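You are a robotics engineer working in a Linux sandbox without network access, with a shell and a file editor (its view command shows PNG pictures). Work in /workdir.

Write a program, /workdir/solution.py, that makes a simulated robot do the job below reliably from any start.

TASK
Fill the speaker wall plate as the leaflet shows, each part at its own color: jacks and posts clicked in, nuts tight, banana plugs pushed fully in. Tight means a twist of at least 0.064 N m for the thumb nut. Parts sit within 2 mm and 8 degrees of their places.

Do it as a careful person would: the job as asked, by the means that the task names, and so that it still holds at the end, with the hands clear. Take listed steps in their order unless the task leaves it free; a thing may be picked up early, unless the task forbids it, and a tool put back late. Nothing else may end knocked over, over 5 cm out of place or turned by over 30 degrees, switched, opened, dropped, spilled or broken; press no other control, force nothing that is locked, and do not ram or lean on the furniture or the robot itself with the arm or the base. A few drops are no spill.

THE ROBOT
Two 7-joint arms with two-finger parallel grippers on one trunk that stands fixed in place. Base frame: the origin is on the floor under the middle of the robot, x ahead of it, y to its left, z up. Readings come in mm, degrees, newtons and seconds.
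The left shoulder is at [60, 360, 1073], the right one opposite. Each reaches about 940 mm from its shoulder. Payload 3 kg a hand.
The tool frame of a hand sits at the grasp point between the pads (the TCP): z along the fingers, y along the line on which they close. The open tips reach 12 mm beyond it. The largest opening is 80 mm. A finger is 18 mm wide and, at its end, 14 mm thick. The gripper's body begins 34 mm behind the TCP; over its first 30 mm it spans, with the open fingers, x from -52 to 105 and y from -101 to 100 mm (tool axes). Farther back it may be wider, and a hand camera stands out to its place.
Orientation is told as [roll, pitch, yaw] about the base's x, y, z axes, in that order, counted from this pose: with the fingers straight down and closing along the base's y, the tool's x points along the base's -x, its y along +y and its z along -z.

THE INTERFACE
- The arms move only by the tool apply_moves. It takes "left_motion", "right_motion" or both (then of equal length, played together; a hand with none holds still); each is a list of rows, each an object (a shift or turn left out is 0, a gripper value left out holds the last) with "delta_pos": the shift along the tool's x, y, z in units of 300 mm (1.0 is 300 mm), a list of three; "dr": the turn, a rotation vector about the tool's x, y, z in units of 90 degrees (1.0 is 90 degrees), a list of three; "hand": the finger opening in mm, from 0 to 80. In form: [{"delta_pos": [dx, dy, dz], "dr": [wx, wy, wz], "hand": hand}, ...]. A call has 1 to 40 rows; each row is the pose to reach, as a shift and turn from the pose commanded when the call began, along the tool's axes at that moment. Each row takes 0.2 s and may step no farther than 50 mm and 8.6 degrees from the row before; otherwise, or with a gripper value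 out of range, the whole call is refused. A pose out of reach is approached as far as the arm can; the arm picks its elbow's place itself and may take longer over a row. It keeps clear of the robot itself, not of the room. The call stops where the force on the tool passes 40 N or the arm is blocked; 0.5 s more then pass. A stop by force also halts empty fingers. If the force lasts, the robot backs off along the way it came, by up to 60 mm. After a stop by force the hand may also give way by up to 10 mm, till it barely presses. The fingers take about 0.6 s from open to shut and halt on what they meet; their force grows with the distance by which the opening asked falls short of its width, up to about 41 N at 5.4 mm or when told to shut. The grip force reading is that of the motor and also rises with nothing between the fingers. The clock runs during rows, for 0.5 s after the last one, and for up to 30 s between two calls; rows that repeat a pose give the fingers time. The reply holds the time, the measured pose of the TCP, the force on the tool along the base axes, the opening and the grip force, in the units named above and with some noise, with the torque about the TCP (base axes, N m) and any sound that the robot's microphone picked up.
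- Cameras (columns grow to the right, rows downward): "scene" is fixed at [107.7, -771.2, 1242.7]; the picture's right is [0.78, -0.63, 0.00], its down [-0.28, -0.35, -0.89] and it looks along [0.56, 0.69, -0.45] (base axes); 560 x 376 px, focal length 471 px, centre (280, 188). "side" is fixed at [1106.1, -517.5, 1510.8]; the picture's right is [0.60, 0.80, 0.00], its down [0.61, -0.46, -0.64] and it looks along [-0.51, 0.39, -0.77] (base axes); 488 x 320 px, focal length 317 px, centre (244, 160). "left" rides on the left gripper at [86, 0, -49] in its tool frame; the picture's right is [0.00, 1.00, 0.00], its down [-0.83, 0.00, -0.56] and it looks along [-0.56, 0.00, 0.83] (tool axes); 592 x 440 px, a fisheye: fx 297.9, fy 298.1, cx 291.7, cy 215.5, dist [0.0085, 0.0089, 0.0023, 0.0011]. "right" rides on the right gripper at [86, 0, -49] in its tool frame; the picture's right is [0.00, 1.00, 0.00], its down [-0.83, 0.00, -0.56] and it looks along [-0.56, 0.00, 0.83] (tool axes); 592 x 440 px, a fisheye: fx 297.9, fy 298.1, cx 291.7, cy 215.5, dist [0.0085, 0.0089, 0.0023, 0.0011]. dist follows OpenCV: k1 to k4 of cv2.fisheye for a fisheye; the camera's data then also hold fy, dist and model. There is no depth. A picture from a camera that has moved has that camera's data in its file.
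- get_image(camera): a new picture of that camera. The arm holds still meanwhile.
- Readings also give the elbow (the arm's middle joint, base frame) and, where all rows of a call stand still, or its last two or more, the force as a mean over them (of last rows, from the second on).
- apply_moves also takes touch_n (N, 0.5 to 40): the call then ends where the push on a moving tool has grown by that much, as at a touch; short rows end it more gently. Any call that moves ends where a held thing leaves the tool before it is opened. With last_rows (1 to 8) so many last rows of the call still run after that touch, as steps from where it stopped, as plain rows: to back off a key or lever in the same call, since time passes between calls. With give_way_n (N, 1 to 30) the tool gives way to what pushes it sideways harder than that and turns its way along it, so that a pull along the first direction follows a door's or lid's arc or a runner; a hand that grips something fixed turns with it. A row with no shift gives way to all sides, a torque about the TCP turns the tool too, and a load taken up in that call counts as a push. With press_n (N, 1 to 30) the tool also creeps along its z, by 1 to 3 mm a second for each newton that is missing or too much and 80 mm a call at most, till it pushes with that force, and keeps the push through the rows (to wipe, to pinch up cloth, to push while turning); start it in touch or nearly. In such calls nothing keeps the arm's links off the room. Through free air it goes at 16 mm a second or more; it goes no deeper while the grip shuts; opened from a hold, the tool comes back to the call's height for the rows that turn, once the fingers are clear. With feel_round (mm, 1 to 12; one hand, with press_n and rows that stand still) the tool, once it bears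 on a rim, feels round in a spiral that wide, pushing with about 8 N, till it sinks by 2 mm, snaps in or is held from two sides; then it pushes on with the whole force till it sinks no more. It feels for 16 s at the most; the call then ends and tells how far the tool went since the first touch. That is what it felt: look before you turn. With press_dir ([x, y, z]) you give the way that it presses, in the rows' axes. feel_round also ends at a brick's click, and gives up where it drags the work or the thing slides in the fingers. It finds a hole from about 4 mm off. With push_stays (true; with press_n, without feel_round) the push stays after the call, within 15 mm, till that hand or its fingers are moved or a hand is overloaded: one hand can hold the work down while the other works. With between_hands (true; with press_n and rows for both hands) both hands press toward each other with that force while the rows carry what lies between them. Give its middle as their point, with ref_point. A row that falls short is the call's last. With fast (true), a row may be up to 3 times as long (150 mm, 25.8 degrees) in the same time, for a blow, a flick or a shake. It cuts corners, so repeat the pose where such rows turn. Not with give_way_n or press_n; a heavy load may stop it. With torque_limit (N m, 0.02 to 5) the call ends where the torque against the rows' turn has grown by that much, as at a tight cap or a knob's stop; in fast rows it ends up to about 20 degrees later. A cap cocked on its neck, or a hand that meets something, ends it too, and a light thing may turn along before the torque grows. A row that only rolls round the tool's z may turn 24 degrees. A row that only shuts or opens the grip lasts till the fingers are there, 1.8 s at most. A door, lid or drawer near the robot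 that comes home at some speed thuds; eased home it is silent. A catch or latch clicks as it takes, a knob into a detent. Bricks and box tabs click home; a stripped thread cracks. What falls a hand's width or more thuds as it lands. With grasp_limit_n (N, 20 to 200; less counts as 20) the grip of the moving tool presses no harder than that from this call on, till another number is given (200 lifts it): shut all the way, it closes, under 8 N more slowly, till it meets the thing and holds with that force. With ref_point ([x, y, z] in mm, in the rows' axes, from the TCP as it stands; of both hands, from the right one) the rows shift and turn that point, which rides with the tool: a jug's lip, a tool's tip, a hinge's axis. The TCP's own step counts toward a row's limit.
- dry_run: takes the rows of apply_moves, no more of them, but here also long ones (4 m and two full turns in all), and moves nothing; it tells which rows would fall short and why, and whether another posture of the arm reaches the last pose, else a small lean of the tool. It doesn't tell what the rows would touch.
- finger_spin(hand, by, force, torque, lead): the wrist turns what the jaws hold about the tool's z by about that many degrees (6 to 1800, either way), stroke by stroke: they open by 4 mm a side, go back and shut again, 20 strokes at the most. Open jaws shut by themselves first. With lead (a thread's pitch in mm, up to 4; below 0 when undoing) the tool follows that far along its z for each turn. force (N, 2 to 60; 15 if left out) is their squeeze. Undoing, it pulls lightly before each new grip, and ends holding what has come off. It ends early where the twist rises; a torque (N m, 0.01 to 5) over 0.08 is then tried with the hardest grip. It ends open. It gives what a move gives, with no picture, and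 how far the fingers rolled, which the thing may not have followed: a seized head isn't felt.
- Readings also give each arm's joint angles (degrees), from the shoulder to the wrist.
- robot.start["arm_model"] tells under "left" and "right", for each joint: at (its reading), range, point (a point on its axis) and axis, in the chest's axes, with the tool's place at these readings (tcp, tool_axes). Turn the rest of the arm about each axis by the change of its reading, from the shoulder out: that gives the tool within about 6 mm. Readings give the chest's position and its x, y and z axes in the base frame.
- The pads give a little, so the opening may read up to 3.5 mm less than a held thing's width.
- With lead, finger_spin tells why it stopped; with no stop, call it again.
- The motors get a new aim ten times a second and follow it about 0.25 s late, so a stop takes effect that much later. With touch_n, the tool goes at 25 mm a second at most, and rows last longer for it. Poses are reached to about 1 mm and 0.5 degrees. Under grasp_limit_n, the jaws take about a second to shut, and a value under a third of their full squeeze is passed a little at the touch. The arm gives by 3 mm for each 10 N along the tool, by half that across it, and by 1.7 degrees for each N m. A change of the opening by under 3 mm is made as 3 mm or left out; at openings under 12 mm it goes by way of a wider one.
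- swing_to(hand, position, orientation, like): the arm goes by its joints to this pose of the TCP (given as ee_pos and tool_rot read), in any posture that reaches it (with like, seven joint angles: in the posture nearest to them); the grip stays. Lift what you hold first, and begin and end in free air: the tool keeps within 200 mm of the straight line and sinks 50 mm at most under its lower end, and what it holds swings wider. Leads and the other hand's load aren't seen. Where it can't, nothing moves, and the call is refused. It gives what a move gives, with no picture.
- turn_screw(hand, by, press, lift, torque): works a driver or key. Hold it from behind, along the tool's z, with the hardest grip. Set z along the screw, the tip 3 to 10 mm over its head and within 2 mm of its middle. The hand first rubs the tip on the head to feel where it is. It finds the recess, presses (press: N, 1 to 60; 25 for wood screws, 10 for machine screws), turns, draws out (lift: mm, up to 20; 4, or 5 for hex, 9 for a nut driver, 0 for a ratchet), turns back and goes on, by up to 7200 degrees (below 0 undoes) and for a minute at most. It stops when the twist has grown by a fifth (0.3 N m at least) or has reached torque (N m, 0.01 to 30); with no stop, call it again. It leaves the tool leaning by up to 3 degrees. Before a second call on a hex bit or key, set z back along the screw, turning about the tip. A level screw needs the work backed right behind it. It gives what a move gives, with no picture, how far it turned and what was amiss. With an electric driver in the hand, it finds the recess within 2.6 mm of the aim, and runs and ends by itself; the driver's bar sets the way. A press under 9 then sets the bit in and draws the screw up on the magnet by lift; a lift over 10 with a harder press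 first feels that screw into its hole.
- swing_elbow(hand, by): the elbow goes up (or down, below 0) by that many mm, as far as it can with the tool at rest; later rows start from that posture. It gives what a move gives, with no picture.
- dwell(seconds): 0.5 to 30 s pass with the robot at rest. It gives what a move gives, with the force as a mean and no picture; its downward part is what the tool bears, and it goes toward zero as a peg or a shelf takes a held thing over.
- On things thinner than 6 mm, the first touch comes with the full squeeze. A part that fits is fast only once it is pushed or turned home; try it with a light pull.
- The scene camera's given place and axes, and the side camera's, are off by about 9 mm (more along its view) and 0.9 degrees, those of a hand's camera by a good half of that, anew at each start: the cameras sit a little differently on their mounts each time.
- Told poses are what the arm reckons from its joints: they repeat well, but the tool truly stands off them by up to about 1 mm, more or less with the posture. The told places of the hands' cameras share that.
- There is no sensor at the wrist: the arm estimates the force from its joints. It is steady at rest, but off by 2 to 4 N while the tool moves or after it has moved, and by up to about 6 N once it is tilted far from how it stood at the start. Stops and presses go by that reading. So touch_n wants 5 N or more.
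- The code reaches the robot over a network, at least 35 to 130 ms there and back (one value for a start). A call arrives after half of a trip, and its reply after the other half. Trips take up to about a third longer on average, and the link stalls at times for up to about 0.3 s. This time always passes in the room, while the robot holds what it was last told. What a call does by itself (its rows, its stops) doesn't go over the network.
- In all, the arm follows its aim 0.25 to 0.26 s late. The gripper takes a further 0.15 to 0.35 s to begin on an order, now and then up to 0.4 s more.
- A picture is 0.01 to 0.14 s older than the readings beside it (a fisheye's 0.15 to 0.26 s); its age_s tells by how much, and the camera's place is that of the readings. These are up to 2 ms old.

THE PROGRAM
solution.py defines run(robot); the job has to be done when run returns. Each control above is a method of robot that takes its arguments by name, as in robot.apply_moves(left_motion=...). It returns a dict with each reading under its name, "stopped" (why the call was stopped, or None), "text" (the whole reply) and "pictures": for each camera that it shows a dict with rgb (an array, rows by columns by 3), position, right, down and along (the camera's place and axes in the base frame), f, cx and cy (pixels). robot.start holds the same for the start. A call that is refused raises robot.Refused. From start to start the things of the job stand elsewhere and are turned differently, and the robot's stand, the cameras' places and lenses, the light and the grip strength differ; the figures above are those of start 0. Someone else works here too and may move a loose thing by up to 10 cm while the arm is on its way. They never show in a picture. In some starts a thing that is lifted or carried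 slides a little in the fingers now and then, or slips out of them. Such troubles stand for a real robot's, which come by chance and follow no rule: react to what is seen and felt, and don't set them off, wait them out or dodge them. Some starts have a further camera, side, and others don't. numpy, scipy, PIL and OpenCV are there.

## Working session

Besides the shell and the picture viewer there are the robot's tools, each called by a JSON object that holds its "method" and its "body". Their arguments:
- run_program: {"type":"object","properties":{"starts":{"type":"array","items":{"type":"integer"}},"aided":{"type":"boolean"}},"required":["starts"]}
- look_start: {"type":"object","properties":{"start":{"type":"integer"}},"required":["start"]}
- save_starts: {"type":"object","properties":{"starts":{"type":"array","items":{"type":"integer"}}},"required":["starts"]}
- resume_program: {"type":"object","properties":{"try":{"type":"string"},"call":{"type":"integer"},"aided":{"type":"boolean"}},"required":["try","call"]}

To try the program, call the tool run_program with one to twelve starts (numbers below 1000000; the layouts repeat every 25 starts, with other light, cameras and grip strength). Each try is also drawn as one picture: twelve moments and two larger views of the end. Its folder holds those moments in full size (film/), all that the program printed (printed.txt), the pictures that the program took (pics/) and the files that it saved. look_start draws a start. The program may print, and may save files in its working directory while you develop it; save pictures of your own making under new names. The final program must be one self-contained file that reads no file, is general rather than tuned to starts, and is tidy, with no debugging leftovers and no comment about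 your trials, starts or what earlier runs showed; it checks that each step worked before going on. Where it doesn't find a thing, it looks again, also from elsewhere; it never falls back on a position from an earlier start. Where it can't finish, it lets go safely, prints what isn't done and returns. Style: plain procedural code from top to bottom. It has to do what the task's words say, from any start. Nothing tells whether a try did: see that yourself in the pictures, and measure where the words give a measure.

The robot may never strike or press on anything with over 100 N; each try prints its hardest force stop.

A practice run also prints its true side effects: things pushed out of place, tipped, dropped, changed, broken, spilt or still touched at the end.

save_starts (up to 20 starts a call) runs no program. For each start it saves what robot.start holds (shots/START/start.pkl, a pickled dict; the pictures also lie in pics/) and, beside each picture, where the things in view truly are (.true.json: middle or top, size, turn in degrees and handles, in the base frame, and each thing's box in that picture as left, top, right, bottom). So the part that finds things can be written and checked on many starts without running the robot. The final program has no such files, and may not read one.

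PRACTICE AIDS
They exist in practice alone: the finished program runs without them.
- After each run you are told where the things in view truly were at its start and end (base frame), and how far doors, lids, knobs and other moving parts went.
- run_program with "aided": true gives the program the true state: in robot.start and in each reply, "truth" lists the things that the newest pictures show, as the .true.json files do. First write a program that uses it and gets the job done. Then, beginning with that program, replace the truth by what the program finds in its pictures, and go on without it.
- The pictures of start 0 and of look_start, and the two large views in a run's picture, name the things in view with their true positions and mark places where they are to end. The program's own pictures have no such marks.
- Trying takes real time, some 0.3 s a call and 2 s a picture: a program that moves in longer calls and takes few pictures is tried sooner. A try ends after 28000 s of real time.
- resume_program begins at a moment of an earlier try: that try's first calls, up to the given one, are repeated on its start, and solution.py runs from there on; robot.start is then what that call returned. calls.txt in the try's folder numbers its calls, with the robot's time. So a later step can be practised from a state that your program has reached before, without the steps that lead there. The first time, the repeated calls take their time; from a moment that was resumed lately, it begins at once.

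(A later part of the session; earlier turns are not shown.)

```bash
cd /workdir; dev/lg 034_start18 540 800 230 | head -150; echo; sed -n 780,800p runs/034_start18/calls.txt | cut -c1-250
```

```text
540 t1132/2230 mv r 1 [ 447.4 -446.5 760.4] e [0.3 0.3 0.3] 0.2 F [2.8, -0.3, -0.8] o 17.3 {G20} 
541 t1134/2231 mv r 1 [ 447.4 -446.5 760.4] e [0.3 0.3 0.3] 0.2 F [2.7, -0.2, -0.8] o 17.1 {G200} 
542 t1136/2234 mv r 4 [ 446.7 -446.4 805.4] e [-0.4 0.4 0.3] 0.1 F [1.2, 2.1, -0.5] o 16.9 
542 t1136/2234 STEP goals 8 held [None, ('nut', 'fit')]
544 t1140/2242 mv r 15 [ 509.2 -139.4 858.3] e [-0.1 -0.7 1.2] 0.1 F [1.9, 1.6, -0.2] o 16.9 
545 t1140/2245 held nut match 0.47 shift [-0.09 0.09 -0.44] turn [-0.01 -5.29 -0. ] tilt 5 | true off [ 1.7 1.6 -1.7] tilt 1 yaw 164.0
545 t1140/2245 marks 0.96 [ 0.59 0.1 -0.19] [ 0.01 -0. 0.03]
546 t1142/2247 mv r 2 [ 511.1 -137.5 839.9] e [-0.4 0.6 0.5] 0.2 F [1.4, 1.5, -1.9] o 16.9 
547 t1143/2249 mv r 2 [ 511. -137.6 838.9] e [-0.5 0.5 -0. ] 0.2 F [1.6, 2.2, -0.8] o 16.9 
548 t1144/2250 mv r 2 [ 511.7 -138.8 838.4] e [ 0.2 -0.7 -0. ] 0.3 F [2.3, 1.8, 0.3] o 16.9 
549 t1146/2253 mv r 2 [ 512. -137.6 838.3] e [0.5 0.5 0.4] 0.3 F [2.0, 1.6, -0.3] o 16.9 
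550 t1148/2255 mv r 15 [ 512.2 -137.8 835.4] e [ 0.5 0. 19.7] 0.1 F [1.3, 0.3, 0.1] o 16.9 {T6} ["stop5 's line, as far along as the tool got"]
550 t1148/2255 lowered 13.5 [0.71 0.21 0. ]
551 t1152/2262 mv r 3 [ 511. -138.6 826.5] e [-1.2 -0.8 -8.9] 0.4 F [2.2, 0.9, 1.5] o 16.9 {'press_n': 6, 'feel_round': 3} ['the right tool went since the first touch: [-1.1, -0.7, -8.7]', 'stop3 it sank and bears again, or is hel
552 t1153/2264 mv r 8 [ 511. -138.5 826.5] e [ 0. 0.1 10.6] 0.4 F [2.5, 0.8, 0.6] o 16.9 {T6} ["stop3 's line, as far along as the tool got"]
552 t1153/2264 felt 4.6 [-0.44 -0.33 0. ]
553 t1155/2266 mv r 1 [ 511. -138.5 826.5] e [0. 0. 0.] 0.4 F [2.5, 0.5, 0.7] o 25.1 {G200} 
554 t1156/2268 mv r 3 [ 510.8 -138.6 854.5] e [-0.2 -0.1 0. ] 0.4 F [1.1, 0.6, -2.1] o 25.1 
554 t1156/2268 STEP goals 8 held [None, None]
556 t1158/2269 mv r 3 [ 509.1 -139.3 862. ] e [ 0. -0.5 -0. ] 0.3 F [1.1, 1.4, -0.4] o 0.0 
557 t1158/2271 marks 0.95 [ 0.87 -0.08 -0.02] [ 0.01 -0. 0.08]
558 t1160/2273 mv r 2 [ 510.1 -138.9 847.3] e [ 0.2 -0.1 0.3] 0.2 F [1.4, 0.4, -1.6] o 0.0 
559 t1163/2276 mv r 12 [ 509.6 -138.6 834.7] e [-0.4 0.3 5.5] 0.1 F [1.2, 1.2, -0.2] o 0.0 {T5} ["stop10 's line, as far along as the tool got"]
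559 t1163/2276 top of nut 2.2
560 t1164/2278 mv r 2 [ 509.9 -138.5 840.2] e [ 0.3 0.1 -0.5] 0.1 F [0.8, 0.3, -1.5] o 0.0 
561 t1166/2279 mv r 6 [ 510.8 -139. 840.7] e [ 1.1 -0.4 0.2] 0.4 F [0.9, 1.4, -0.8] o 0.0 
562 t1167/2280 mv r 2 [ 510.5 -138.9 838.9] e [ 0.6 -0.1 0.2] 0.4 F [1.2, 1.3, -0.3] o 0.0 
563 t1169/2282 mv r 2 [ 510.4 -139.5 837.7] e [ 0.5 -0.7 -0.5] 0.3 F [2.1, 1.4, -0.9] o 0.0 
564 t1170/2283 mv r 2 [ 509.7 -139.3 837.7] e [-0.2 -0.5 0. ] 0.4 F [1.1, 1.6, -0.7] o 0.0 
565 t1171/2284 mv r 2 [ 510.2 -138.4 837.8] e [0.3 0.4 0.6] 0.3 F [0.4, 1.1, -1.6] o 0.0 
566 t1172/2286 mv r 2 [ 509.9 -138.4 834.4] e [-0.1 0.2 1.2] 0.2 F [0.6, 0.2, 1.1] o 0.0 
567 t1175/2291 mv r 11 [ 509.9 -138.9 834.3] e [-0.1 -0.3 1.1] 0.6 F [2.1, 1.1, 3.7] o 0.0 
567 t1175/2291 rubbed 1.8 [ 0.01 -0.06 0. ]
568 t1177/2292 mv r 2 [ 509.7 -138.9 839.2] e [-0.3 -0.3 0. ] 0.1 F [1.1, 1.7, -2.3] o 0.0 
569 t1180/2295 mv r 10 [ 510. -138.1 839.6] e [0.1 0.7 0.4] 0.4 F [0.1, 1.3, -0.8] o 0.0 
570 t1181/2296 mv r 2 [ 510.2 -138.5 838.4] e [0.3 0.3 0.1] 0.4 F [1.5, 0.0, -1.1] o 0.0 
571 t1182/2297 mv r 2 [ 510.2 -138.5 837.2] e [ 0.3 0.3 -0.6] 0.4 F [1.0, 1.3, -0.4] o 0.0 
572 t1183/2299 mv r 2 [ 509.7 -139.3 837.6] e [-0.2 -0.5 0.3] 0.3 F [0.7, 1.5, -0.5] o 0.0 
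573 t1184/2300 mv r 2 [ 510. -139.1 836.5] e [ 0.1 -0.3 -0.3] 0.3 F [0.6, 1.4, -1.2] o 0.0 
574 t1186/2302 mv r 2 [ 509.9 -139.1 834.3] e [-0. -0.1 1.9] 0.1 F [0.6, 0.3, 4.7] o 0.0 
575 t1189/2307 mv r 11 [ 510. -139. 833.9] e [ 0.1 -0. 1.5] 0.3 F [1.2, 1.6, 0.9] o 0.0 
575 t1189/2307 rubbed 1.4 [ 0.11 -0.16 0. ]
576 t1190/2309 mv r 2 [ 509.4 -139.2 838.1] e [-0.5 -0.2 -0.2] 0.1 F [1.3, 0.6, 0.1] o 0.0 
577 t1193/2311 mv r 10 [ 510.4 -139. 838.4] e [0.7 0.1 0.2] 0.2 F [2.6, 1.4, -0.5] o 0.0 
578 t1194/2313 mv r 2 [ 510.2 -138.9 838.4] e [ 0.3 -0.1 0.5] 0.1 F [2.5, 1.2, -0.4] o 0.0 
579 t1195/2314 mv r 2 [ 510. -138.8 833.9] e [-0. 0.1 0. ] 0.1 F [0.7, 2.5, -2.0] o 0.0 
580 t1198/2317 mv r 11 [ 510. -138.9 833.8] e [-0. -0. -0.1] 0.3 F [1.9, 1.4, 1.0] o 0.0 
580 t1198/2317 rubbed 1.3 [ 0.11 -0.06 0. ]
581 t1200/2319 mv r 2 [ 510. -139.1 840. ] e [-0. -0.2 0.1] 0.3 F [2.3, 1.0, -3.0] o 0.0 
582 t1202/2321 mv r 10 [ 510. -138.2 839.6] e [-0. 0.8 -0.3] 0.2 F [1.4, 0.9, -2.3] o 0.0 
583 t1204/2322 mv r 2 [ 509.9 -138. 837.5] e [ 0. 0.8 -0.3] 0.2 F [1.0, 0.4, -1.2] o 0.0 
584 t1205/2324 mv r 2 [ 509.6 -139. 837.6] e [-0.3 -0.2 0.3] 0.2 F [1.8, 1.3, -1.0] o 0.0 
585 t1207/2326 mv r 2 [ 509.5 -139.1 833.8] e [-0.2 -0.2 0.6] 0.1 F [1.9, 1.7, 0.3] o 0.0 
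586 t1210/2331 mv r 11 [ 509.5 -139.2 833.6] e [-0.2 -0.3 0.4] 0.2 F [0.2, 2.7, 0.5] o 0.0 
586 t1210/2331 rubbed 1.1 [-0.39 -0.36 0. ]
587 t1211/2333 mv r 2 [ 509.8 -139. 838.6] e [ 0.1 -0.1 -0.6] 0.1 F [0.5, 1.4, -1.6] o 25.1 
588 t1213/2335 mv r 6 [ 509.9 -139. 839. ] e [ 0.1 -0. 0.1] 0.2 F [2.3, 1.3, -2.1] o 25.1 
589 t1214/2336 mv r 2 [ 509.9 -139. 830.3] e [ 0. -0.2 -0. ] 0.1 F [0.9, -0.8, -2.0] o 25.1 
590 t1216/2338 mv r 1 [ 509.9 -138.9 830.4] e [0. 0. 0.1] 0.1 F [0.7, -0.5, -1.9] o 16.9 {G20} 
591 t1218/2343 mv r 7 [ 509.8 -138.8 830.4] e [-0.1 0.1 0.1] 0.2 F [1.4, 0.9, -1.5] o 16.9 
593 t1221/2348 mv r 1 [ 509.8 -138.8 830.4] e [-0.1 0.1 0.1] 0.2 F [1.2, 1.0, -1.7] o 25.1 {G200} 
594 t1223/2350 twist -0.03 [-0.09 0.04 0. ]
595 t1225/2351 mv r 4 [ 509.7 -138.1 830.5] e [-0.2 0.7 0.2] 0.1 F [0.9, 0.3, -1.5] o 25.1 
596 t1226/2353 mv r 2 [ 509.8 -138.5 829.4] e [-0.1 0.3 -0.4] 0.1 F [0.2, -0.5, -1.7] o 25.1 
597 t1228/2355 mv r 1 [ 510.1 -138.7 829.6] e [ 0.3 -0. 0. ] 0.3 F [1.5, -0.6, -2.7] o 17.3 {G20} 
598 t1230/2359 mv r 7 [ 510.1 -138.7 829.5] e [ 0.3 -0. -0.1] 0.4 F [1.2, 2.5, -1.5] o 17.3 
600 t1233/2364 mv r 1 [ 510.1 -138.7 829.5] e [ 0.3 -0. -0.1] 0.3 F [1.4, 2.2, -1.5] o 25.3 {G200} 
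601 t1235/2365 twist 0.01 [0.21 0.14 0. ]
602 t1237/2367 mv r 4 [ 510.1 -138.6 830.1] e [ 0.2 0.2 -0.2] 0.3 F [2.2, 0.4, -1.6] o 25.3 
603 t1238/2370 mv r 1 [ 510.1 -138.7 830.2] e [0.1 0. 0. ] 0.3 F [2.5, 1.8, -1.5] o 16.9 {G20} 
604 t1241/2374 mv r 7 [ 510.1 -138.6 830.2] e [0.1 0.1 0. ] 0.1 F [1.1, 0.4, -1.3] o 16.9 
606 t1244/2380 mv r 1 [ 510.1 -138.6 830.2] e [0.1 0.1 0. ] 0.1 F [0.9, 0.4, -1.5] o 25.1 {G200} 
607 t1246/2382 twist -0.01 [0.21 0.24 0. ]
608 t1247/2383 mv r 2 [ 509.9 -138.7 836.5] e [-0.1 0. 0.3] 0.1 F [1.4, 0.7, -1.4] o 25.1 
609 t1249/2385 mv r 2 [ 510. -139.1 842.6] e [ 0.1 -0.4 0.2] 0.1 F [1.9, 1.5, -2.0] o 0.0 
610 t1251/2387 mv r 6 [ 510.1 -139.4 842.5] e [ 0.1 -0.5 0. ] 0.2 F [2.5, 0.5, -1.7] o 0.0 
611 t1252/2389 mv r 2 [ 510.1 -139.1 837.7] e [ 0.2 -0.3 0.1] 0.2 F [2.2, 1.5, 0.2] o 0.0 
612 t1254/2391 mv r 2 [ 510.2 -139.2 833.7] e [ 0.2 -0.2 0.3] 0.1 F [0.5, 1.7, -1.0] o 0.0 
613 t1257/2394 mv r 11 [ 510. -139.2 833.6] e [ 0. -0.2 0.2] 0.1 F [1.6, 2.2, -1.2] o 0.0 
613 t1257/2394 rubbed 1.1 [ 0.11 -0.36 0. ]
614 t1258/2395 mv r 2 [ 509.9 -139.1 839.3] e [-0.1 -0.1 -0.1] 0.2 F [1.3, 2.0, -2.2] o 0.0 
615 t1261/2397 mv r 10 [ 510.1 -139.1 839.1] e [ 0.2 -0.1 -0.2] 0.2 F [1.4, 0.5, -1.9] o 0.0 
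616 t1262/2398 mv r 2 [ 510.1 -138.9 837.7] e [ 0.2 -0.1 0.1] 0.2 F [2.7, 0.3, -0.4] o 0.0 
617 t1263/2400 mv r 2 [ 510.1 -138.9 833.1] e [ 0.1 -0. -0.3] 0.1 F [1.3, 1.3, -0.3] o 0.0 
618 t1266/2404 mv r 11 [ 509.9 -138.9 833.2] e [-0.1 -0. -0.2] 0.1 F [3.8, 1.4, -1.1] o 0.0 
618 t1266/2404 rubbed 0.7 [ 0.01 -0.06 0. ]
619 t1268/2405 mv r 2 [ 509.9 -139. 839. ] e [-0.1 -0.1 -0.4] 0.2 F [0.5, 0.5, -0.6] o 0.0 
620 t1270/2407 mv r 10 [ 509.6 -138.7 839. ] e [-0.3 0.2 -0.2] 0.3 F [1.2, 0.3, -1.6] o 0.0 
621 t1272/2409 mv r 2 [ 509.6 -138.6 837.5] e [-0.3 0.2 0.3] 0.3 F [1.4, 0.5, -0.3] o 0.0 
622 t1273/2410 mv r 2 [ 509.6 -138.4 833.3] e [-0.1 0.3 0.2] 0.1 F [2.1, 0.7, 0.0] o 0.0 
623 t1276/2415 mv r 11 [ 509.9 -138.6 833.4] e [0.2 0.1 0.3] 0.0 F [1.0, 1.8, -1.4] o 0.0 
623 t1276/2415 rubbed 0.9 [0.01 0.24 0. ]
624 t1278/2416 mv r 2 [ 510. -138.8 838.5] e [ 0.3 -0.1 -0.6] 0.2 F [2.0, 1.1, -1.9] o 25.1 
625 t1280/2418 mv r 6 [ 510.2 -138.3 839.2] e [0.3 0.5 0.4] 0.3 F [0.3, 0.6, -1.0] o 25.1 
626 t1281/2419 mv r 2 [ 509.8 -138.7 830.2] e [-0.1 0.1 0.1] 0.2 F [0.3, 0.2, -0.8] o 25.1 
627 t1282/2421 mv r 1 [ 509.9 -138.8 830.5] e [ 0.1 -0. 0.3] 0.2 F [1.0, 0.0, -1.0] o 17.3 {G20} 
628 t1285/2426 mv r 7 [ 510. -138.8 830.6] e [ 0.2 -0. 0.4] 0.3 F [1.2, 1.1, -0.1] o 17.1 
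630 t1288/2431 mv r 1 [ 509.9 -138.8 830.5] e [ 0.1 -0. 0.3] 0.3 F [1.2, 1.7, 0.0] o 25.1 {G200} 
631 t1290/2433 twist 0.04 [0.11 0.04 0. ]
632 t1291/2434 mv r 4 [ 509.9 -138.9 830.4] e [ 0. -0.1 0.3] 0.3 F [2.7, 1.5, -0.7] o 25.1 
633 t1293/2437 mv r 1 [ 509.9 -138.9 830.5] e [ 0. -0. 0.2] 0.2 F [2.2, 0.7, -1.1] o 16.9 {G20} 
634 t1295/2442 mv r 7 [ 509.8 -138.8 830.5] e [-0.1 0.1 0.2] 0.2 F [1.4, 0.4, -0.2] o 16.9 
636 t1299/2447 mv r 1 [ 509.8 -138.8 830.5] e [-0.1 0.1 0.2] 0.2 F [0.5, 0.5, -1.4] o 24.9 {G200} 
637 t1300/2449 twist -0.01 [-0.09 0.04 0. ]
638 t1302/2451 mv r 4 [ 509.9 -138.9 830.3] e [ 0. -0.1 0.2] 0.2 F [2.0, 1.0, -1.7] o 24.9 
639 t1304/2453 mv r 1 [ 509.9 -138.9 830.3] e [ 0. -0. 0.1] 0.2 F [2.0, 0.9, -1.8] o 17.3 {G20} 
640 t1306/2457 mv r 7 [ 509.8 -138.8 830.2] e [-0.1 0.1 0. ] 0.1 F [1.6, 1.0, -1.6] o 17.3 
642 t1309/2462 mv r 1 [ 509.8 -138.8 830.2] e [-0.1 0.1 0. ] 0.1 F [1.7, 1.1, -1.5] o 25.3 {G200} 
643 t1311/2464 twist 0.00 [-0.09 0.04 0. ]
644 t1312/2465 mv r 2 [ 510. -138.7 835.9] e [ 0.1 0.2 -0.3] 0.1 F [1.3, 2.0, -0.6] o 25.3 
645 t1314/2467 mv r 2 [ 509.9 -138.7 841.7] e [-0. 0.1 -0.3] 0.0 F [1.0, 1.4, -2.5] o 0.0 
646 t1316/2469 mv r 6 [ 509.9 -138.7 842.2] e [-0. 0. 0.3] 0.3 F [3.0, 2.5, -0.3] o 0.0 
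647 t1317/2470 mv r 2 [ 509.9 -138.8 837.9] e [0. 0. 0.5] 0.2 F [2.0, 1.3, -1.9] o 0.0 
648 t1319/2472 mv r 2 [ 509.8 -138.7 833.7] e [-0.1 0.1 0.4] 0.1 F [1.5, 1.2, 0.0] o 0.0 
649 t1322/2475 mv r 11 [ 509.6 -138.6 833.3] e [-0.3 0.2 -0.1] 0.2 F [1.8, -0.4, -0.9] o 0.0 
649 t1322/2475 rubbed 0.8 [-0.29 0.24 0. ]
650 t1323/2477 mv r 2 [ 509.8 -139.3 839.2] e [-0.1 -0.5 -0.1] 0.1 F [1.0, 0.5, -2.1] o 0.0 
651 t1326/2480 mv r 10 [ 509.9 -139.5 839.5] e [ 0.1 -0.4 0.2] 0.2 F [1.6, 1.7, -2.3] o 0.0 
652 t1327/2481 mv r 2 [ 509.9 -139.1 837.4] e [ 0. -0.3 0.1] 0.3 F [1.5, 1.2, -0.7] o 0.0 
653 t1328/2483 mv r 2 [ 510. -139.2 833.1] e [ 0.1 -0.2 0.1] 0.2 F [1.4, 0.4, 0.5] o 0.0 
654 t1331/2487 mv r 11 [ 510.3 -138.8 833.3] e [0.4 0.2 0.2] 0.1 F [0.9, 2.4, -0.3] o 0.0 
654 t1331/2487 rubbed 0.8 [0.41 0.04 0. ]
655 t1333/2488 mv r 2 [ 510. -138.9 839.3] e [0.1 0.1 0.2] 0.2 F [0.8, 2.4, -1.8] o 25.1 
656 t1335/2491 mv r 6 [ 509.9 -139.2 839.2] e [-0. -0.3 0. ] 0.3 F [0.5, 0.7, -1.5] o 25.1 
657 t1336/2492 mv r 2 [ 509.7 -139.1 830. ] e [-0.2 -0.3 0. ] 0.1 F [1.6, 1.5, -1.4] o 25.1 
658 t1338/2494 mv r 1 [ 509.7 -139. 830.4] e [-0.1 -0. 0.4] 0.2 F [2.2, 1.4, -1.5] o 16.9 {G20} 
659 t1341/2502 mv r 7 [ 509.7 -138.8 830.4] e [-0.1 0.2 0.4] 0.2 F [0.2, 1.2, 3.3] o 16.9 
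661 t1344/2508 mv r 1 [ 509.7 -138.7 829.5] e [-0.1 0.3 -0.5] 0.1 F [0.6, 0.8, 0.7] o 24.9 {G200} 
662 t1346/2510 twist -0.01 [-0.09 0.14 0. ]
663 t1347/2512 mv r 4 [ 509.9 -138.7 829.8] e [ 0. 0.1 -0.2] 0.1 F [1.9, 1.7, 0.9] o 24.9 
664 t1349/2514 mv r 1 [ 510. -138.7 829.9] e [0.1 0.1 0. ] 0.1 F [1.8, 1.3, 1.5] o 17.3 {G20} 
665 t1351/2519 mv r 7 [ 510. -138.7 829.9] e [0.1 0.1 0. ] 0.2 F [2.2, 1.2, -0.3] o 17.3 
667 t1354/2524 mv r 1 [ 510. -138.7 829.9] e [0.1 0.1 0. ] 0.2 F [2.0, 0.9, -0.5] o 25.3 {G200} 
668 t1356/2526 twist 0.00 [0.11 0.14 0. ]
669 t1358/2527 mv r 4 [ 510. -138.6 829.9] e [ 0.1 0.2 -0.1] 0.1 F [0.1, 3.0, -1.0] o 25.3 
670 t1360/2529 mv r 1 [ 510.1 -138.7 830.1] e [0.2 0. 0.1] 0.0 F [0.9, 2.3, -0.8] o 17.3 {G20} 
671 t1362/2533 mv r 7 [ 510.1 -138.7 830. ] e [0.2 0. 0. ] 0.1 F [1.9, 1.7, 0.8] o 17.1 
673 t1365/2538 mv r 1 [ 510.1 -138.7 830. ] e [0.2 0. 0. ] 0.1 F [1.8, 1.6, 0.8] o 25.1 {G200} 
674 t1367/2540 twist -0.01 [0.21 0.14 0. ]
675 t1368/2541 mv r 2 [ 509.9 -138.6 835.6] e [-0. 0.1 -0.4] 0.1 F [1.2, 2.2, -0.5] o 25.1 
676 t1370/2542 mv r 2 [ 510. -138.7 842.2] e [ 0.1 -0. 0.4] 0.1 F [1.1, 1.6, -2.5] o 0.0 
677 t1372/2544 mv r 6 [ 510.3 -138.6 841.7] e [ 0.3 0.1 -0.3] 0.5 F [1.0, 2.0, -1.4] o 0.0 
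678 t1373/2545 mv r 2 [ 510. -138.4 837.8] e [0.1 0.4 0.5] 0.5 F [0.1, 1.3, -1.4] o 0.0 
679 t1374/2546 mv r 2 [ 509.6 -139.5 836.2] e [-0.3 -0.7 -0.6] 0.2 F [1.5, 1.1, -1.0] o 0.0 
680 t1375/2547 mv r 2 [ 509.9 -138.8 836.2] e [ 0. 0. -0.1] 0.2 F [0.6, 2.1, -0.7] o 0.0 
681 t1377/2548 mv r 2 [ 510.1 -138.9 833. ] e [ 0.2 -0.1 1. ] 0.1 F [1.2, -0.4, 2.5] o 0.0 
682 t1380/2554 mv r 11 [ 510. -139. 832.8] e [ 0.1 -0.2 0.8] 0.4 F [-0.4, 1.1, 2.4] o 0.0 
682 t1380/2554 rubbed 0.3 [ 0.11 -0.16 0. ]
683 t1381/2556 mv r 2 [ 509.7 -139.1 838.2] e [-0.2 -0.3 0.2] 0.1 F [0.6, 1.9, -1.1] o 0.0 
684 t1384/2559 mv r 10 [ 509.7 -138.8 838. ] e [-0.1 0.2 -0.1] 0.3 F [0.7, 1.9, -0.7] o 0.0 

780 1543.1 s apply_moves
781 1545.0 s dwell
782 1546.2 s apply_moves
783 1547.9 s apply_moves
784 1550.0 s apply_moves
785 1551.2 s apply_moves
786 1552.4 s apply_moves
787 1555.5 s apply_moves
788 1557.2 s apply_moves
789 1559.2 s apply_moves
790 1560.5 s apply_moves
791 1561.7 s apply_moves
792 1563.3 s apply_moves
793 1565.6 s apply_moves
794 1567.7 s dwell
795 1569.2 s apply_moves
796 1571.0 s dwell
797 1572.6 s apply_moves
798 1573.9 s apply_moves
799 1575.3 s apply_moves
800 1577.5 s apply_moves
```

```bash
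cd /workdir; ls runs/027_start22; cat runs/027_start22/printed.txt | cut -c1-250 | head -90; ls -t dev/e2*.py
```

```text
calls.txt
film
film.png
log.txt
pics
printed.txt
shots.pkl
solution.py
dev/e28.py
dev/e27.py
dev/e26.py
dev/e25.py
dev/e24.py
dev/e23.py
dev/e22.py
dev/e21.py
dev/e20.py
dev/e2.py
```

```bash
cd /workdir; cut -c1-260 runs/027_start22/log.txt | head -120; tail -60 runs/027_start22/solution.py
```

```text
1 go r [ 710.1 -242.   826.5] err [ 0.1  0.2 -0.5] [-0.   0.1  0. ] F [0.3, 0.4, -0.7] Tz -0.02 o 25.2 0.1 t 345.4 rt 1 
2 grip r [ 710.2 -242.3  826.6] err [ 0.2 -0.1 -0.4] [-0.   0.1 -0.1] F [-0.1, 0.5, -0.3] Tz -0.04 o 17.0 19.2 t 347.0 rt 3 
     shut Tz [-0.18, -0.04, -0.04] [0.2, 0.5, -0.1] [0.0, 0.1, 9.9] False
3 roll15 yaw -4.7 r [ 710.2 -242.3  826.5]  F [0.9, -0.5, 0.7] Tz 0.09 o 17.0 19.3 t 350.2 rt 10 
     turned Tz [0.04, 0.15, 0.08] [0.8, -0.7, 0.7] [0.1, 0.1, -4.7] False
4 grip r [ 710.2 -242.3  826.5] err [ 0.2 -0.1 -0.5] [ 0.1  0.1 -0.2] F [0.8, -0.8, 0.6] Tz -0.08 o 25.2 0.1 t 353.2 rt 16 
     open Tz [0.05, 0.14, -0.08] [0.9, -0.9, 0.5] [0.1, 0.1, -5.2] False
   T {'name': 'insulating bushing', 'centre': [710.0, -242.0, 786.0], 'yaw': 97.0, 'tilt': 0, 'foot_top_z': [778.0, 793.0]}
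   T {'name': 'thumb nut', 'centre': [710.0, -242.0, 811.0], 'yaw': -119.0, 'tilt': 0, 'foot_top_z': [802.0, 819.0]}
   T {'name': 'binding post', 'centre': [710.0, -242.0, 794.0], 'yaw': -31.0, 'tilt': 0, 'foot_top_z': [771.0, 816.0]}
6 roll-15 yaw 10.1 r [ 710.1 -241.6  826.7]  F [-0.7, 0.2, 1.8] Tz -0.05 o 25.2 0.1 t 355.6 rt 20 
7 grip r [ 710.3 -242.3  826.8] err [ 0.3 -0.1 -0.2] [ 0.1  0.1 -0.1] F [0.7, 1.0, -0.2] Tz -0.04 o 17.2 18.4 t 356.9 rt 22 
     shut Tz [-0.21, -0.04, -0.04] [0.4, 1.2, -0.2] [0.1, 0.1, 9.9] False
8 roll15 yaw -4.8 r [ 710.2 -242.3  826.7]  F [1.2, 0.2, -0.5] Tz 0.17 o 17.0 18.0 t 360.2 rt 28 
     turned Tz [-0.13, 0.12, 0.16] [1.4, 0.1, -0.6] [0.1, 0.1, -4.8] False
9 grip r [ 710.2 -242.3  826.7] err [ 0.2 -0.1 -0.3] [ 0.1 -0.   0.2] F [1.5, 0.1, -0.6] Tz 0.02 o 25.2 0.1 t 363.2 rt 32 
     open Tz [-0.11, 0.1, 0.03] [1.3, -0.2, -0.5] [0.1, 0.0, -4.8] False
   T {'name': 'insulating bushing', 'centre': [710.0, -242.0, 786.0], 'yaw': 97.0, 'tilt': 0, 'foot_top_z': [778.0, 793.0]}
   T {'name': 'thumb nut', 'centre': [710.0, -242.0, 811.0], 'yaw': -119.0, 'tilt': 0, 'foot_top_z': [802.0, 819.0]}
   T {'name': 'binding post', 'centre': [710.0, -242.0, 794.0], 'yaw': -31.0, 'tilt': 0, 'foot_top_z': [771.0, 816.0]}
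11 roll-15 yaw 10.3 r [ 709.9 -241.8  827.3]  F [0.0, 0.7, -0.2] Tz -0.04 o 25.2 0.0 t 365.5 rt 36 
12 grip r [ 709.6 -242.3  827.1] err [-0.4 -0.1  0.1] [0.1 0.  0.2] F [0.4, 0.5, 0.1] Tz 0.04 o 17.2 18.6 t 367.1 rt 38 
     shut Tz [-0.14, 0.02, 0.04] [0.1, 0.4, -0.1] [0.1, 0.0, 10.2] False
13 roll15 yaw -4.5 r [ 709.4 -242.3  827.1]  F [0.1, 0.3, -0.9] Tz 0.19 o 17.0 17.9 t 370.4 rt 44 
     turned Tz [-0.03, -0.11, 0.18] [0.1, 0.3, -0.9] [0.2, 0.0, -4.5] False
14 grip r [ 709.4 -242.3  827.1] err [-0.6 -0.1  0.1] [ 0.2 -0.   0. ] F [0.6, 0.1, -0.7] Tz 0.03 o 25.2 0.1 t 373.1 rt 49 
     open Tz [-0.03, -0.07, 0.03] [0.6, -0.2, -0.8] [0.2, 0.0, -5.0] False
   T {'name': 'insulating bushing', 'centre': [710.0, -242.0, 786.0], 'yaw': 97.0, 'tilt': 0, 'foot_top_z': [778.0, 793.0]}
   T {'name': 'thumb nut', 'centre': [710.0, -242.0, 811.0], 'yaw': -119.0, 'tilt': 0, 'foot_top_z': [802.0, 819.0]}
   T {'name': 'binding post', 'centre': [710.0, -242.0, 794.0], 'yaw': -31.0, 'tilt': 0, 'foot_top_z': [771.0, 816.0]}
16 roll-15 yaw 10.2 r [ 709.8 -242.1  827.1]  F [0.5, 0.7, 0.0] Tz -0.02 o 25.2 0.1 t 375.5 rt 54 
17 grip r [ 710.  -242.4  827.3] err [ 0.  -0.2  0.3] [0.1 0.  0.1] F [-0.4, 0.8, 0.9] Tz -0.04 o 17.2 18.2 t 376.8 rt 56 
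     shut Tz [-0.19, -0.03, -0.04] [-0.5, 0.5, 0.7] [0.1, 0.0, 10.1] False
18 roll15 yaw -4.6 r [ 709.8 -242.3  827.3]  F [-0.1, 0.4, -0.3] Tz 0.27 o 17.0 18.4 t 380.1 rt 63 
     turned Tz [-0.1, -0.03, 0.26] [0.0, 0.4, 0.1] [0.1, 0.0, -4.6] False
19 grip r [ 709.8 -242.3  827.2] err [-0.2 -0.1  0.2] [ 0.1 -0.  -0.1] F [-0.5, 0.6, 0.1] Tz 0.09 o 25.2 0.1 t 382.8 rt 67 
     open Tz [-0.16, -0.06, 0.09] [-0.2, 0.6, -0.1] [0.1, 0.0, -5.1] False
   T {'name': 'insulating bushing', 'centre': [710.0, -242.0, 786.0], 'yaw': 97.0, 'tilt': 0, 'foot_top_z': [778.0, 793.0]}
   T {'name': 'thumb nut', 'centre': [710.0, -242.0, 811.0], 'yaw': -119.0, 'tilt': 0, 'foot_top_z': [802.0, 819.0]}
   T {'name': 'binding post', 'centre': [710.0, -242.0, 794.0], 'yaw': -31.0, 'tilt': 0, 'foot_top_z': [771.0, 816.0]}
21 roll-15 yaw 10.2 r [ 710.1 -242.9  827.2]  F [0.9, 0.2, 0.7] Tz 0.0 o 25.2 0.0 t 385.4 rt 71 
22 grip r [ 710.  -242.3  827.4] err [ 0.  -0.1  0.4] [ 0.1  0.  -0.1] F [0.1, 0.7, 3.0] Tz -0.03 o 17.2 18.1 t 386.7 rt 74 
     shut Tz [-0.04, 0.02, -0.03] [0.4, 0.7, 3.0] [0.1, 0.0, 9.9] False
23 roll15 yaw -4.7 r [ 709.6 -242.3  827.2]  F [-0.4, 0.0, -1.5] Tz 0.31 o 17.0 17.7 t 390.0 rt 79 
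     turned Tz [-0.04, -0.14, 0.29] [-0.7, -0.2, -1.4] [0.1, 0.0, -4.6] False
24 grip r [ 709.6 -242.3  827.2] err [-0.4 -0.1  0.2] [ 0.1 -0.  -0.1] F [-0.4, -0.4, -1.6] Tz 0.14 o 25.2 0.0 t 393.0 rt 84 
     open Tz [-0.05, -0.12, 0.14] [-0.2, -0.2, -1.5] [0.1, 0.0, -5.1] False
   T {'name': 'insulating bushing', 'centre': [710.0, -242.0, 786.0], 'yaw': 97.0, 'tilt': 0, 'foot_top_z': [778.0, 793.0]}
   T {'name': 'thumb nut', 'centre': [710.0, -242.0, 811.0], 'yaw': -119.0, 'tilt': 0, 'foot_top_z': [802.0, 819.0]}
   T {'name': 'binding post', 'centre': [710.0, -242.0, 794.0], 'yaw': -31.0, 'tilt': 0, 'foot_top_z': [771.0, 816.0]}
26 roll-15 yaw 10.1 r [ 709.8 -242.5  827.3]  F [1.4, -0.6, -0.3] Tz -0.07 o 25.2 0.0 t 395.5 rt 87 
27 go r [ 709.4 -242.7  866.4] err [-0.6 -0.5 -0.6] [0.1 0.  0. ] F [-0.3, -0.3, -0.7] Tz 0.09 o 25.2 0.0 t 396.2 rt 88 
28 go r [ 709.5 -417.4  848.9] err [-0.5 -0.4 -1.1] [0.4 0.2 0.4] F [0.2, -0.2, 0.6] Tz 0.06 o 25.2 0.1 t 397.6 rt 89 
29 go r [ 709.8 -417.3  789. ] err [-0.2 -0.3 -1. ] [ 0.3  0.2 -0.1] F [0.3, 0.4, 0.3] Tz 0.05 o 25.2 0.0 t 398.9 rt 91 
30 grip r [ 709.8 -417.3  789. ] err [-0.2 -0.3 -1. ] [ 0.3  0.2 -0.1] F [0.3, 0.2, 0.4] Tz 0.04 o 11.8 39.1 t 400.2 rt 92 
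31 go r [ 709.5 -417.   819.4] err [-0.5  0.  -0.6] [ 0.3  0.2 -0.1] F [-0.2, 0.6, 0.4] Tz -0.03 o 11.8 39.4 t 401.4 rt 94 
32 go r [ 709.9 -417.5  889. ] err [-0.1 -0.5 -1. ] [ 0.3  0.3 -0.1] F [0.5, 0.0, -1.4] Tz 0.07 o 11.8 39.4 t 402.3 rt 96 
33 go r [ 709.5 -242.3  878.9] err [-0.5 -0.1 -0.6] [ 0.4  0.2 -0. ] F [-0.2, 0.7, 0.5] Tz 0.05 o 11.8 39.5 t 403.9 rt 98 
   T {'name': 'insulating bushing', 'centre': [710.0, -242.0, 786.0], 'yaw': 97.0, 'tilt': 0, 'foot_top_z': [778.0, 793.0]}
   T {'name': 'banana plug', 'centre': [710.0, -242.0, 856.0], 'yaw': -90.0, 'tilt': 0, 'foot_top_z': [831.0, 882.0]}
   T {'name': 'thumb nut', 'centre': [710.0, -242.0, 811.0], 'yaw': -119.0, 'tilt': 0, 'foot_top_z': [802.0, 819.0]}
   T {'name': 'binding post', 'centre': [710.0, -242.0, 794.0], 'yaw': -31.0, 'tilt': 0, 'foot_top_z': [771.0, 816.0]}
35 touch r [ 710.1 -242.4  848.5] err [ 0.1 -0.2 14. ] [ 0.3  0.2 -0.1] F [1.0, 0.7, 1.0] Tz 0.03 o 11.8 39.6 t 408.3 rt 109 ["stopped in row 19 (right hand): the force on the tool changed by as much as was asked; the commanded pose now lies on the row's line,
   T {'name': 'insulating bushing', 'centre': [710.0, -242.0, 786.0], 'yaw': 97.0, 'tilt': 0, 'foot_top_z': [778.0, 793.0]}
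   T {'name': 'banana plug', 'centre': [710.0, -242.0, 826.0], 'yaw': -90.0, 'tilt': 0, 'foot_top_z': [800.0, 851.0]}
   T {'name': 'thumb nut', 'centre': [710.0, -242.0, 811.0], 'yaw': -119.0, 'tilt': 0, 'foot_top_z': [802.0, 819.0]}
   T {'name': 'binding post', 'centre': [710.0, -242.0, 794.0], 'yaw': -31.0, 'tilt': 0, 'foot_top_z': [771.0, 816.0]}
37 touch r [ 710.2 -242.4  848.5] err [ 0.1  0.  20. ] [0. 0. 0.] F [1.1, 0.2, -0.1] Tz 0.07 o 11.8 39.0 t 409.7 rt 113 ["stopped in row 4 (right hand): the force on the tool changed by as much as was asked; the commanded pose now lies on the row's line, as fa
   T {'name': 'insulating bushing', 'centre': [710.0, -242.0, 786.0], 'yaw': 97.0, 'tilt': 0, 'foot_top_z': [778.0, 793.0]}
   T {'name': 'banana plug', 'centre': [710.0, -242.0, 826.0], 'yaw': -90.0, 'tilt': 0, 'foot_top_z': [800.0, 851.0]}
   T {'name': 'thumb nut', 'centre': [710.0, -242.0, 811.0], 'yaw': -119.0, 'tilt': 0, 'foot_top_z': [802.0, 819.0]}
   T {'name': 'binding post', 'centre': [710.0, -242.0, 794.0], 'yaw': -31.0, 'tilt': 0, 'foot_top_z': [771.0, 816.0]}
39 touch r [ 710.6 -242.5  848.3] err [ 0.4 -0.1 19.8] [0. 0. 0.] F [0.6, 0.8, 0.4] Tz 0.07 o 11.8 38.7 t 411.4 rt 118 ['heard: pop', "stopped in row 6 (right hand): the force on the tool changed by as much as was asked; the commanded pose now lies on the row'
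   T {'name': 'insulating bushing', 'centre': [709.0, -242.0, 786.0], 'yaw': 97.0, 'tilt': 0, 'foot_top_z': [778.0, 793.0]}
   T {'name': 'banana plug', 'centre': [710.0, -242.0, 826.0], 'yaw': -90.0, 'tilt': 1, 'foot_top_z': [800.0, 851.0]}
   T {'name': 'thumb nut', 'centre': [710.0, -242.0, 811.0], 'yaw': -119.0, 'tilt': 0, 'foot_top_z': [802.0, 819.0]}
   T {'name': 'binding post', 'centre': [710.0, -242.0, 794.0], 'yaw': -31.0, 'tilt': 0, 'foot_top_z': [771.0, 816.0]}
41 grip r [ 709.8 -242.6  848.3] err [-0.8 -0.1  0. ] [0. 0. 0.] F [0.4, 1.1, -0.2] Tz 0.03 o 25.8 0.0 t 412.6 rt 123 
42 go r [ 709.9 -242.9  887.7] err [-0.7 -0.4 -0.6] [0. 0. 0.] F [0.5, 0.1, 0.4] Tz -0.02 o 25.8 0.1 t 413.4 rt 124 
   T {'name': 'insulating bushing', 'centre': [709.0, -242.0, 786.0], 'yaw': 97.0, 'tilt': 0, 'foot_top_z': [778.0, 793.0]}
   T {'name': 'banana plug', 'centre': [709.0, -242.0, 826.0], 'yaw': -90.0, 'tilt': 0, 'foot_top_z': [800.0, 851.0]}
   T {'name': 'thumb nut', 'centre': [709.0, -242.0, 811.0], 'yaw': -119.0, 'tilt': 0, 'foot_top_z': [802.0, 819.0]}
   T {'name': 'binding post', 'centre': [709.0, -242.0, 793.0], 'yaw': -30.0, 'tilt': 0, 'foot_top_z': [771.0, 816.0]}
    p['last']={k:v for k,v in S.r.items() if k not in('pictures','text')}
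    S.shots.append(p); pickle.dump(S.shots,open('shots.pkl','wb'))
    return p
def init(robot):
    S.robot=robot; S.r=robot.start; S.shots=[]; S.n=0; S.t0=time.time(); S.f=open('log.txt','w')
    S.cmd={h:pose(h) for h in('left','right')}
def frame(x,z):
    x=np.array(x,float);z=np.array(z,float);return np.stack([x,np.cross(z,x),z],1)
def fine(h,p,R=None,n=3,**kw):
    R=S.cmd[h][1] if R is None else R; p=np.array(p,float)
    go(h,p,R,**kw)
    for _ in range(n):
        q,Q=pose(h)
        if np.linalg.norm(q-p)<.25:break
        S.cmd[h]=(q,Q); go(h,p,R,tag=' fine')
    S.cmd[h]=pose(h)[0],R
def truth(h,near,r=40):
    q=S.robot.get_image(camera=h); S.n+=1
    p=dict(q['pictures'][h]); p['cam']=h
    p['last']={k:v for k,v in S.r.items() if k not in('pictures','text','truth')}
    S.shots.append(p); pickle.dump(S.shots,open('shots.pkl','wb'))
    t=q.get('truth')
    if isinstance(t,dict): t=t.get('things',t)
    try:
        for k in t:
            if np.hypot(*(np.array(k['centre'][:2])-near[:2]))<r: print('   T',{a:b for a,b in k.items() if a not in('box','size')},file=S.f,flush=True)
    except Exception as e: print('   T?',str(t)[:600],file=S.f,flush=True)
def resume(robot):
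    S.robot=robot; S.r=robot.apply_moves(right_motion=[{}]); S.shots=[]; S.n=0; S.t0=time.time(); S.f=open('log.txt','w')
    S.cmd={h:pose(h) for h in('left','right')}
def roll(h,a,step=8,hold=0,**kw):
    n=int(np.ceil(abs(a)/step))
    S.r=S.robot.apply_moves(**{h+'_motion':[{'dr':[0,0,a*min(i+1,n)/n/90]} for i in range(n+hold)]},**kw); S.n+=1
    log('roll%d yaw %.1f'%(a,S.r[h+'_tool_rot'][2]),h)
    p,R=S.cmd[h]; S.cmd[h]=(p,R@Rot.from_rotvec([0,0,a],degrees=True).as_matrix())
    if S.r['stopped']: S.cmd[h]=p,rot([0,0,S.r[h+'_tool_rot'][2]])
def meanT(h,n=8):
    T=[];F=[]
    for _ in range(n):
        r=S.robot.dwell(seconds=.5); T.append(r[h+'_torque']); F.append(r[h+'_contact_force'])
        if 'heard' in r['text']: print('   heard in dwell',r['text'][-60:],file=S.f)
    T=np.array(T); print('   meanT %s sd %s F %s yaw %s'%(np.round(T.mean(0),3).tolist(),np.round(T.std(0),3).tolist(),np.mean(F,0),r[h+'_tool_rot']),file=S.f,flush=True)
def sync(h): S.cmd[h]=pose(h)[0],S.cmd[h][1]
def tz(h,tag):
    r=S.robot.dwell(seconds=1.); print('    ',tag,'Tz',r[h+'_torque'],r[h+'_contact_force'],r[h+'_tool_rot'],'heard' in r['text'],file=S.f,flush=True)
def run(robot):
    resume(robot)
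    L,R='left','right'; D=rot([0,0,0])
    H=np.array([710.0,-242.2,784.5])
    go(R,[H[0],H[1],827],rot([0,0,10]),hold=1)
    for s in range(5):
        grip(R,0,grasp_limit_n=20); tz(R,'shut'); roll(R,15,step=3,hold=1); tz(R,'turned'); grip(R,25); tz(R,'open'); truth(R,H); roll(R,-15,step=15)
    rel(R,[0,0,40])
    G=np.array([710,-417,740.])
    go(R,G+[0,0,110],D,hand=26); go(R,G+[0,0,50],step=20,hold=1); grip(R,0,grasp_limit_n=200); rel(R,[0,0,30],step=10); rel(R,[0,0,70]); go(R,H+[0,0,95],hold=1); truth(R,H)
    go(R,H+[0,0,50],step=2,touch_n=6,tag='touch'); truth(R,H)
    for f in (10,15,20,25):
        sync(R); rel(R,[0,0,-20],step=2,touch_n=f,tag='touch'); truth(R,H)
        if 'heard' in S.r['text']: break
    sync(R); grip(R,26); rel(R,[0,0,40]); truth(R,H)
```

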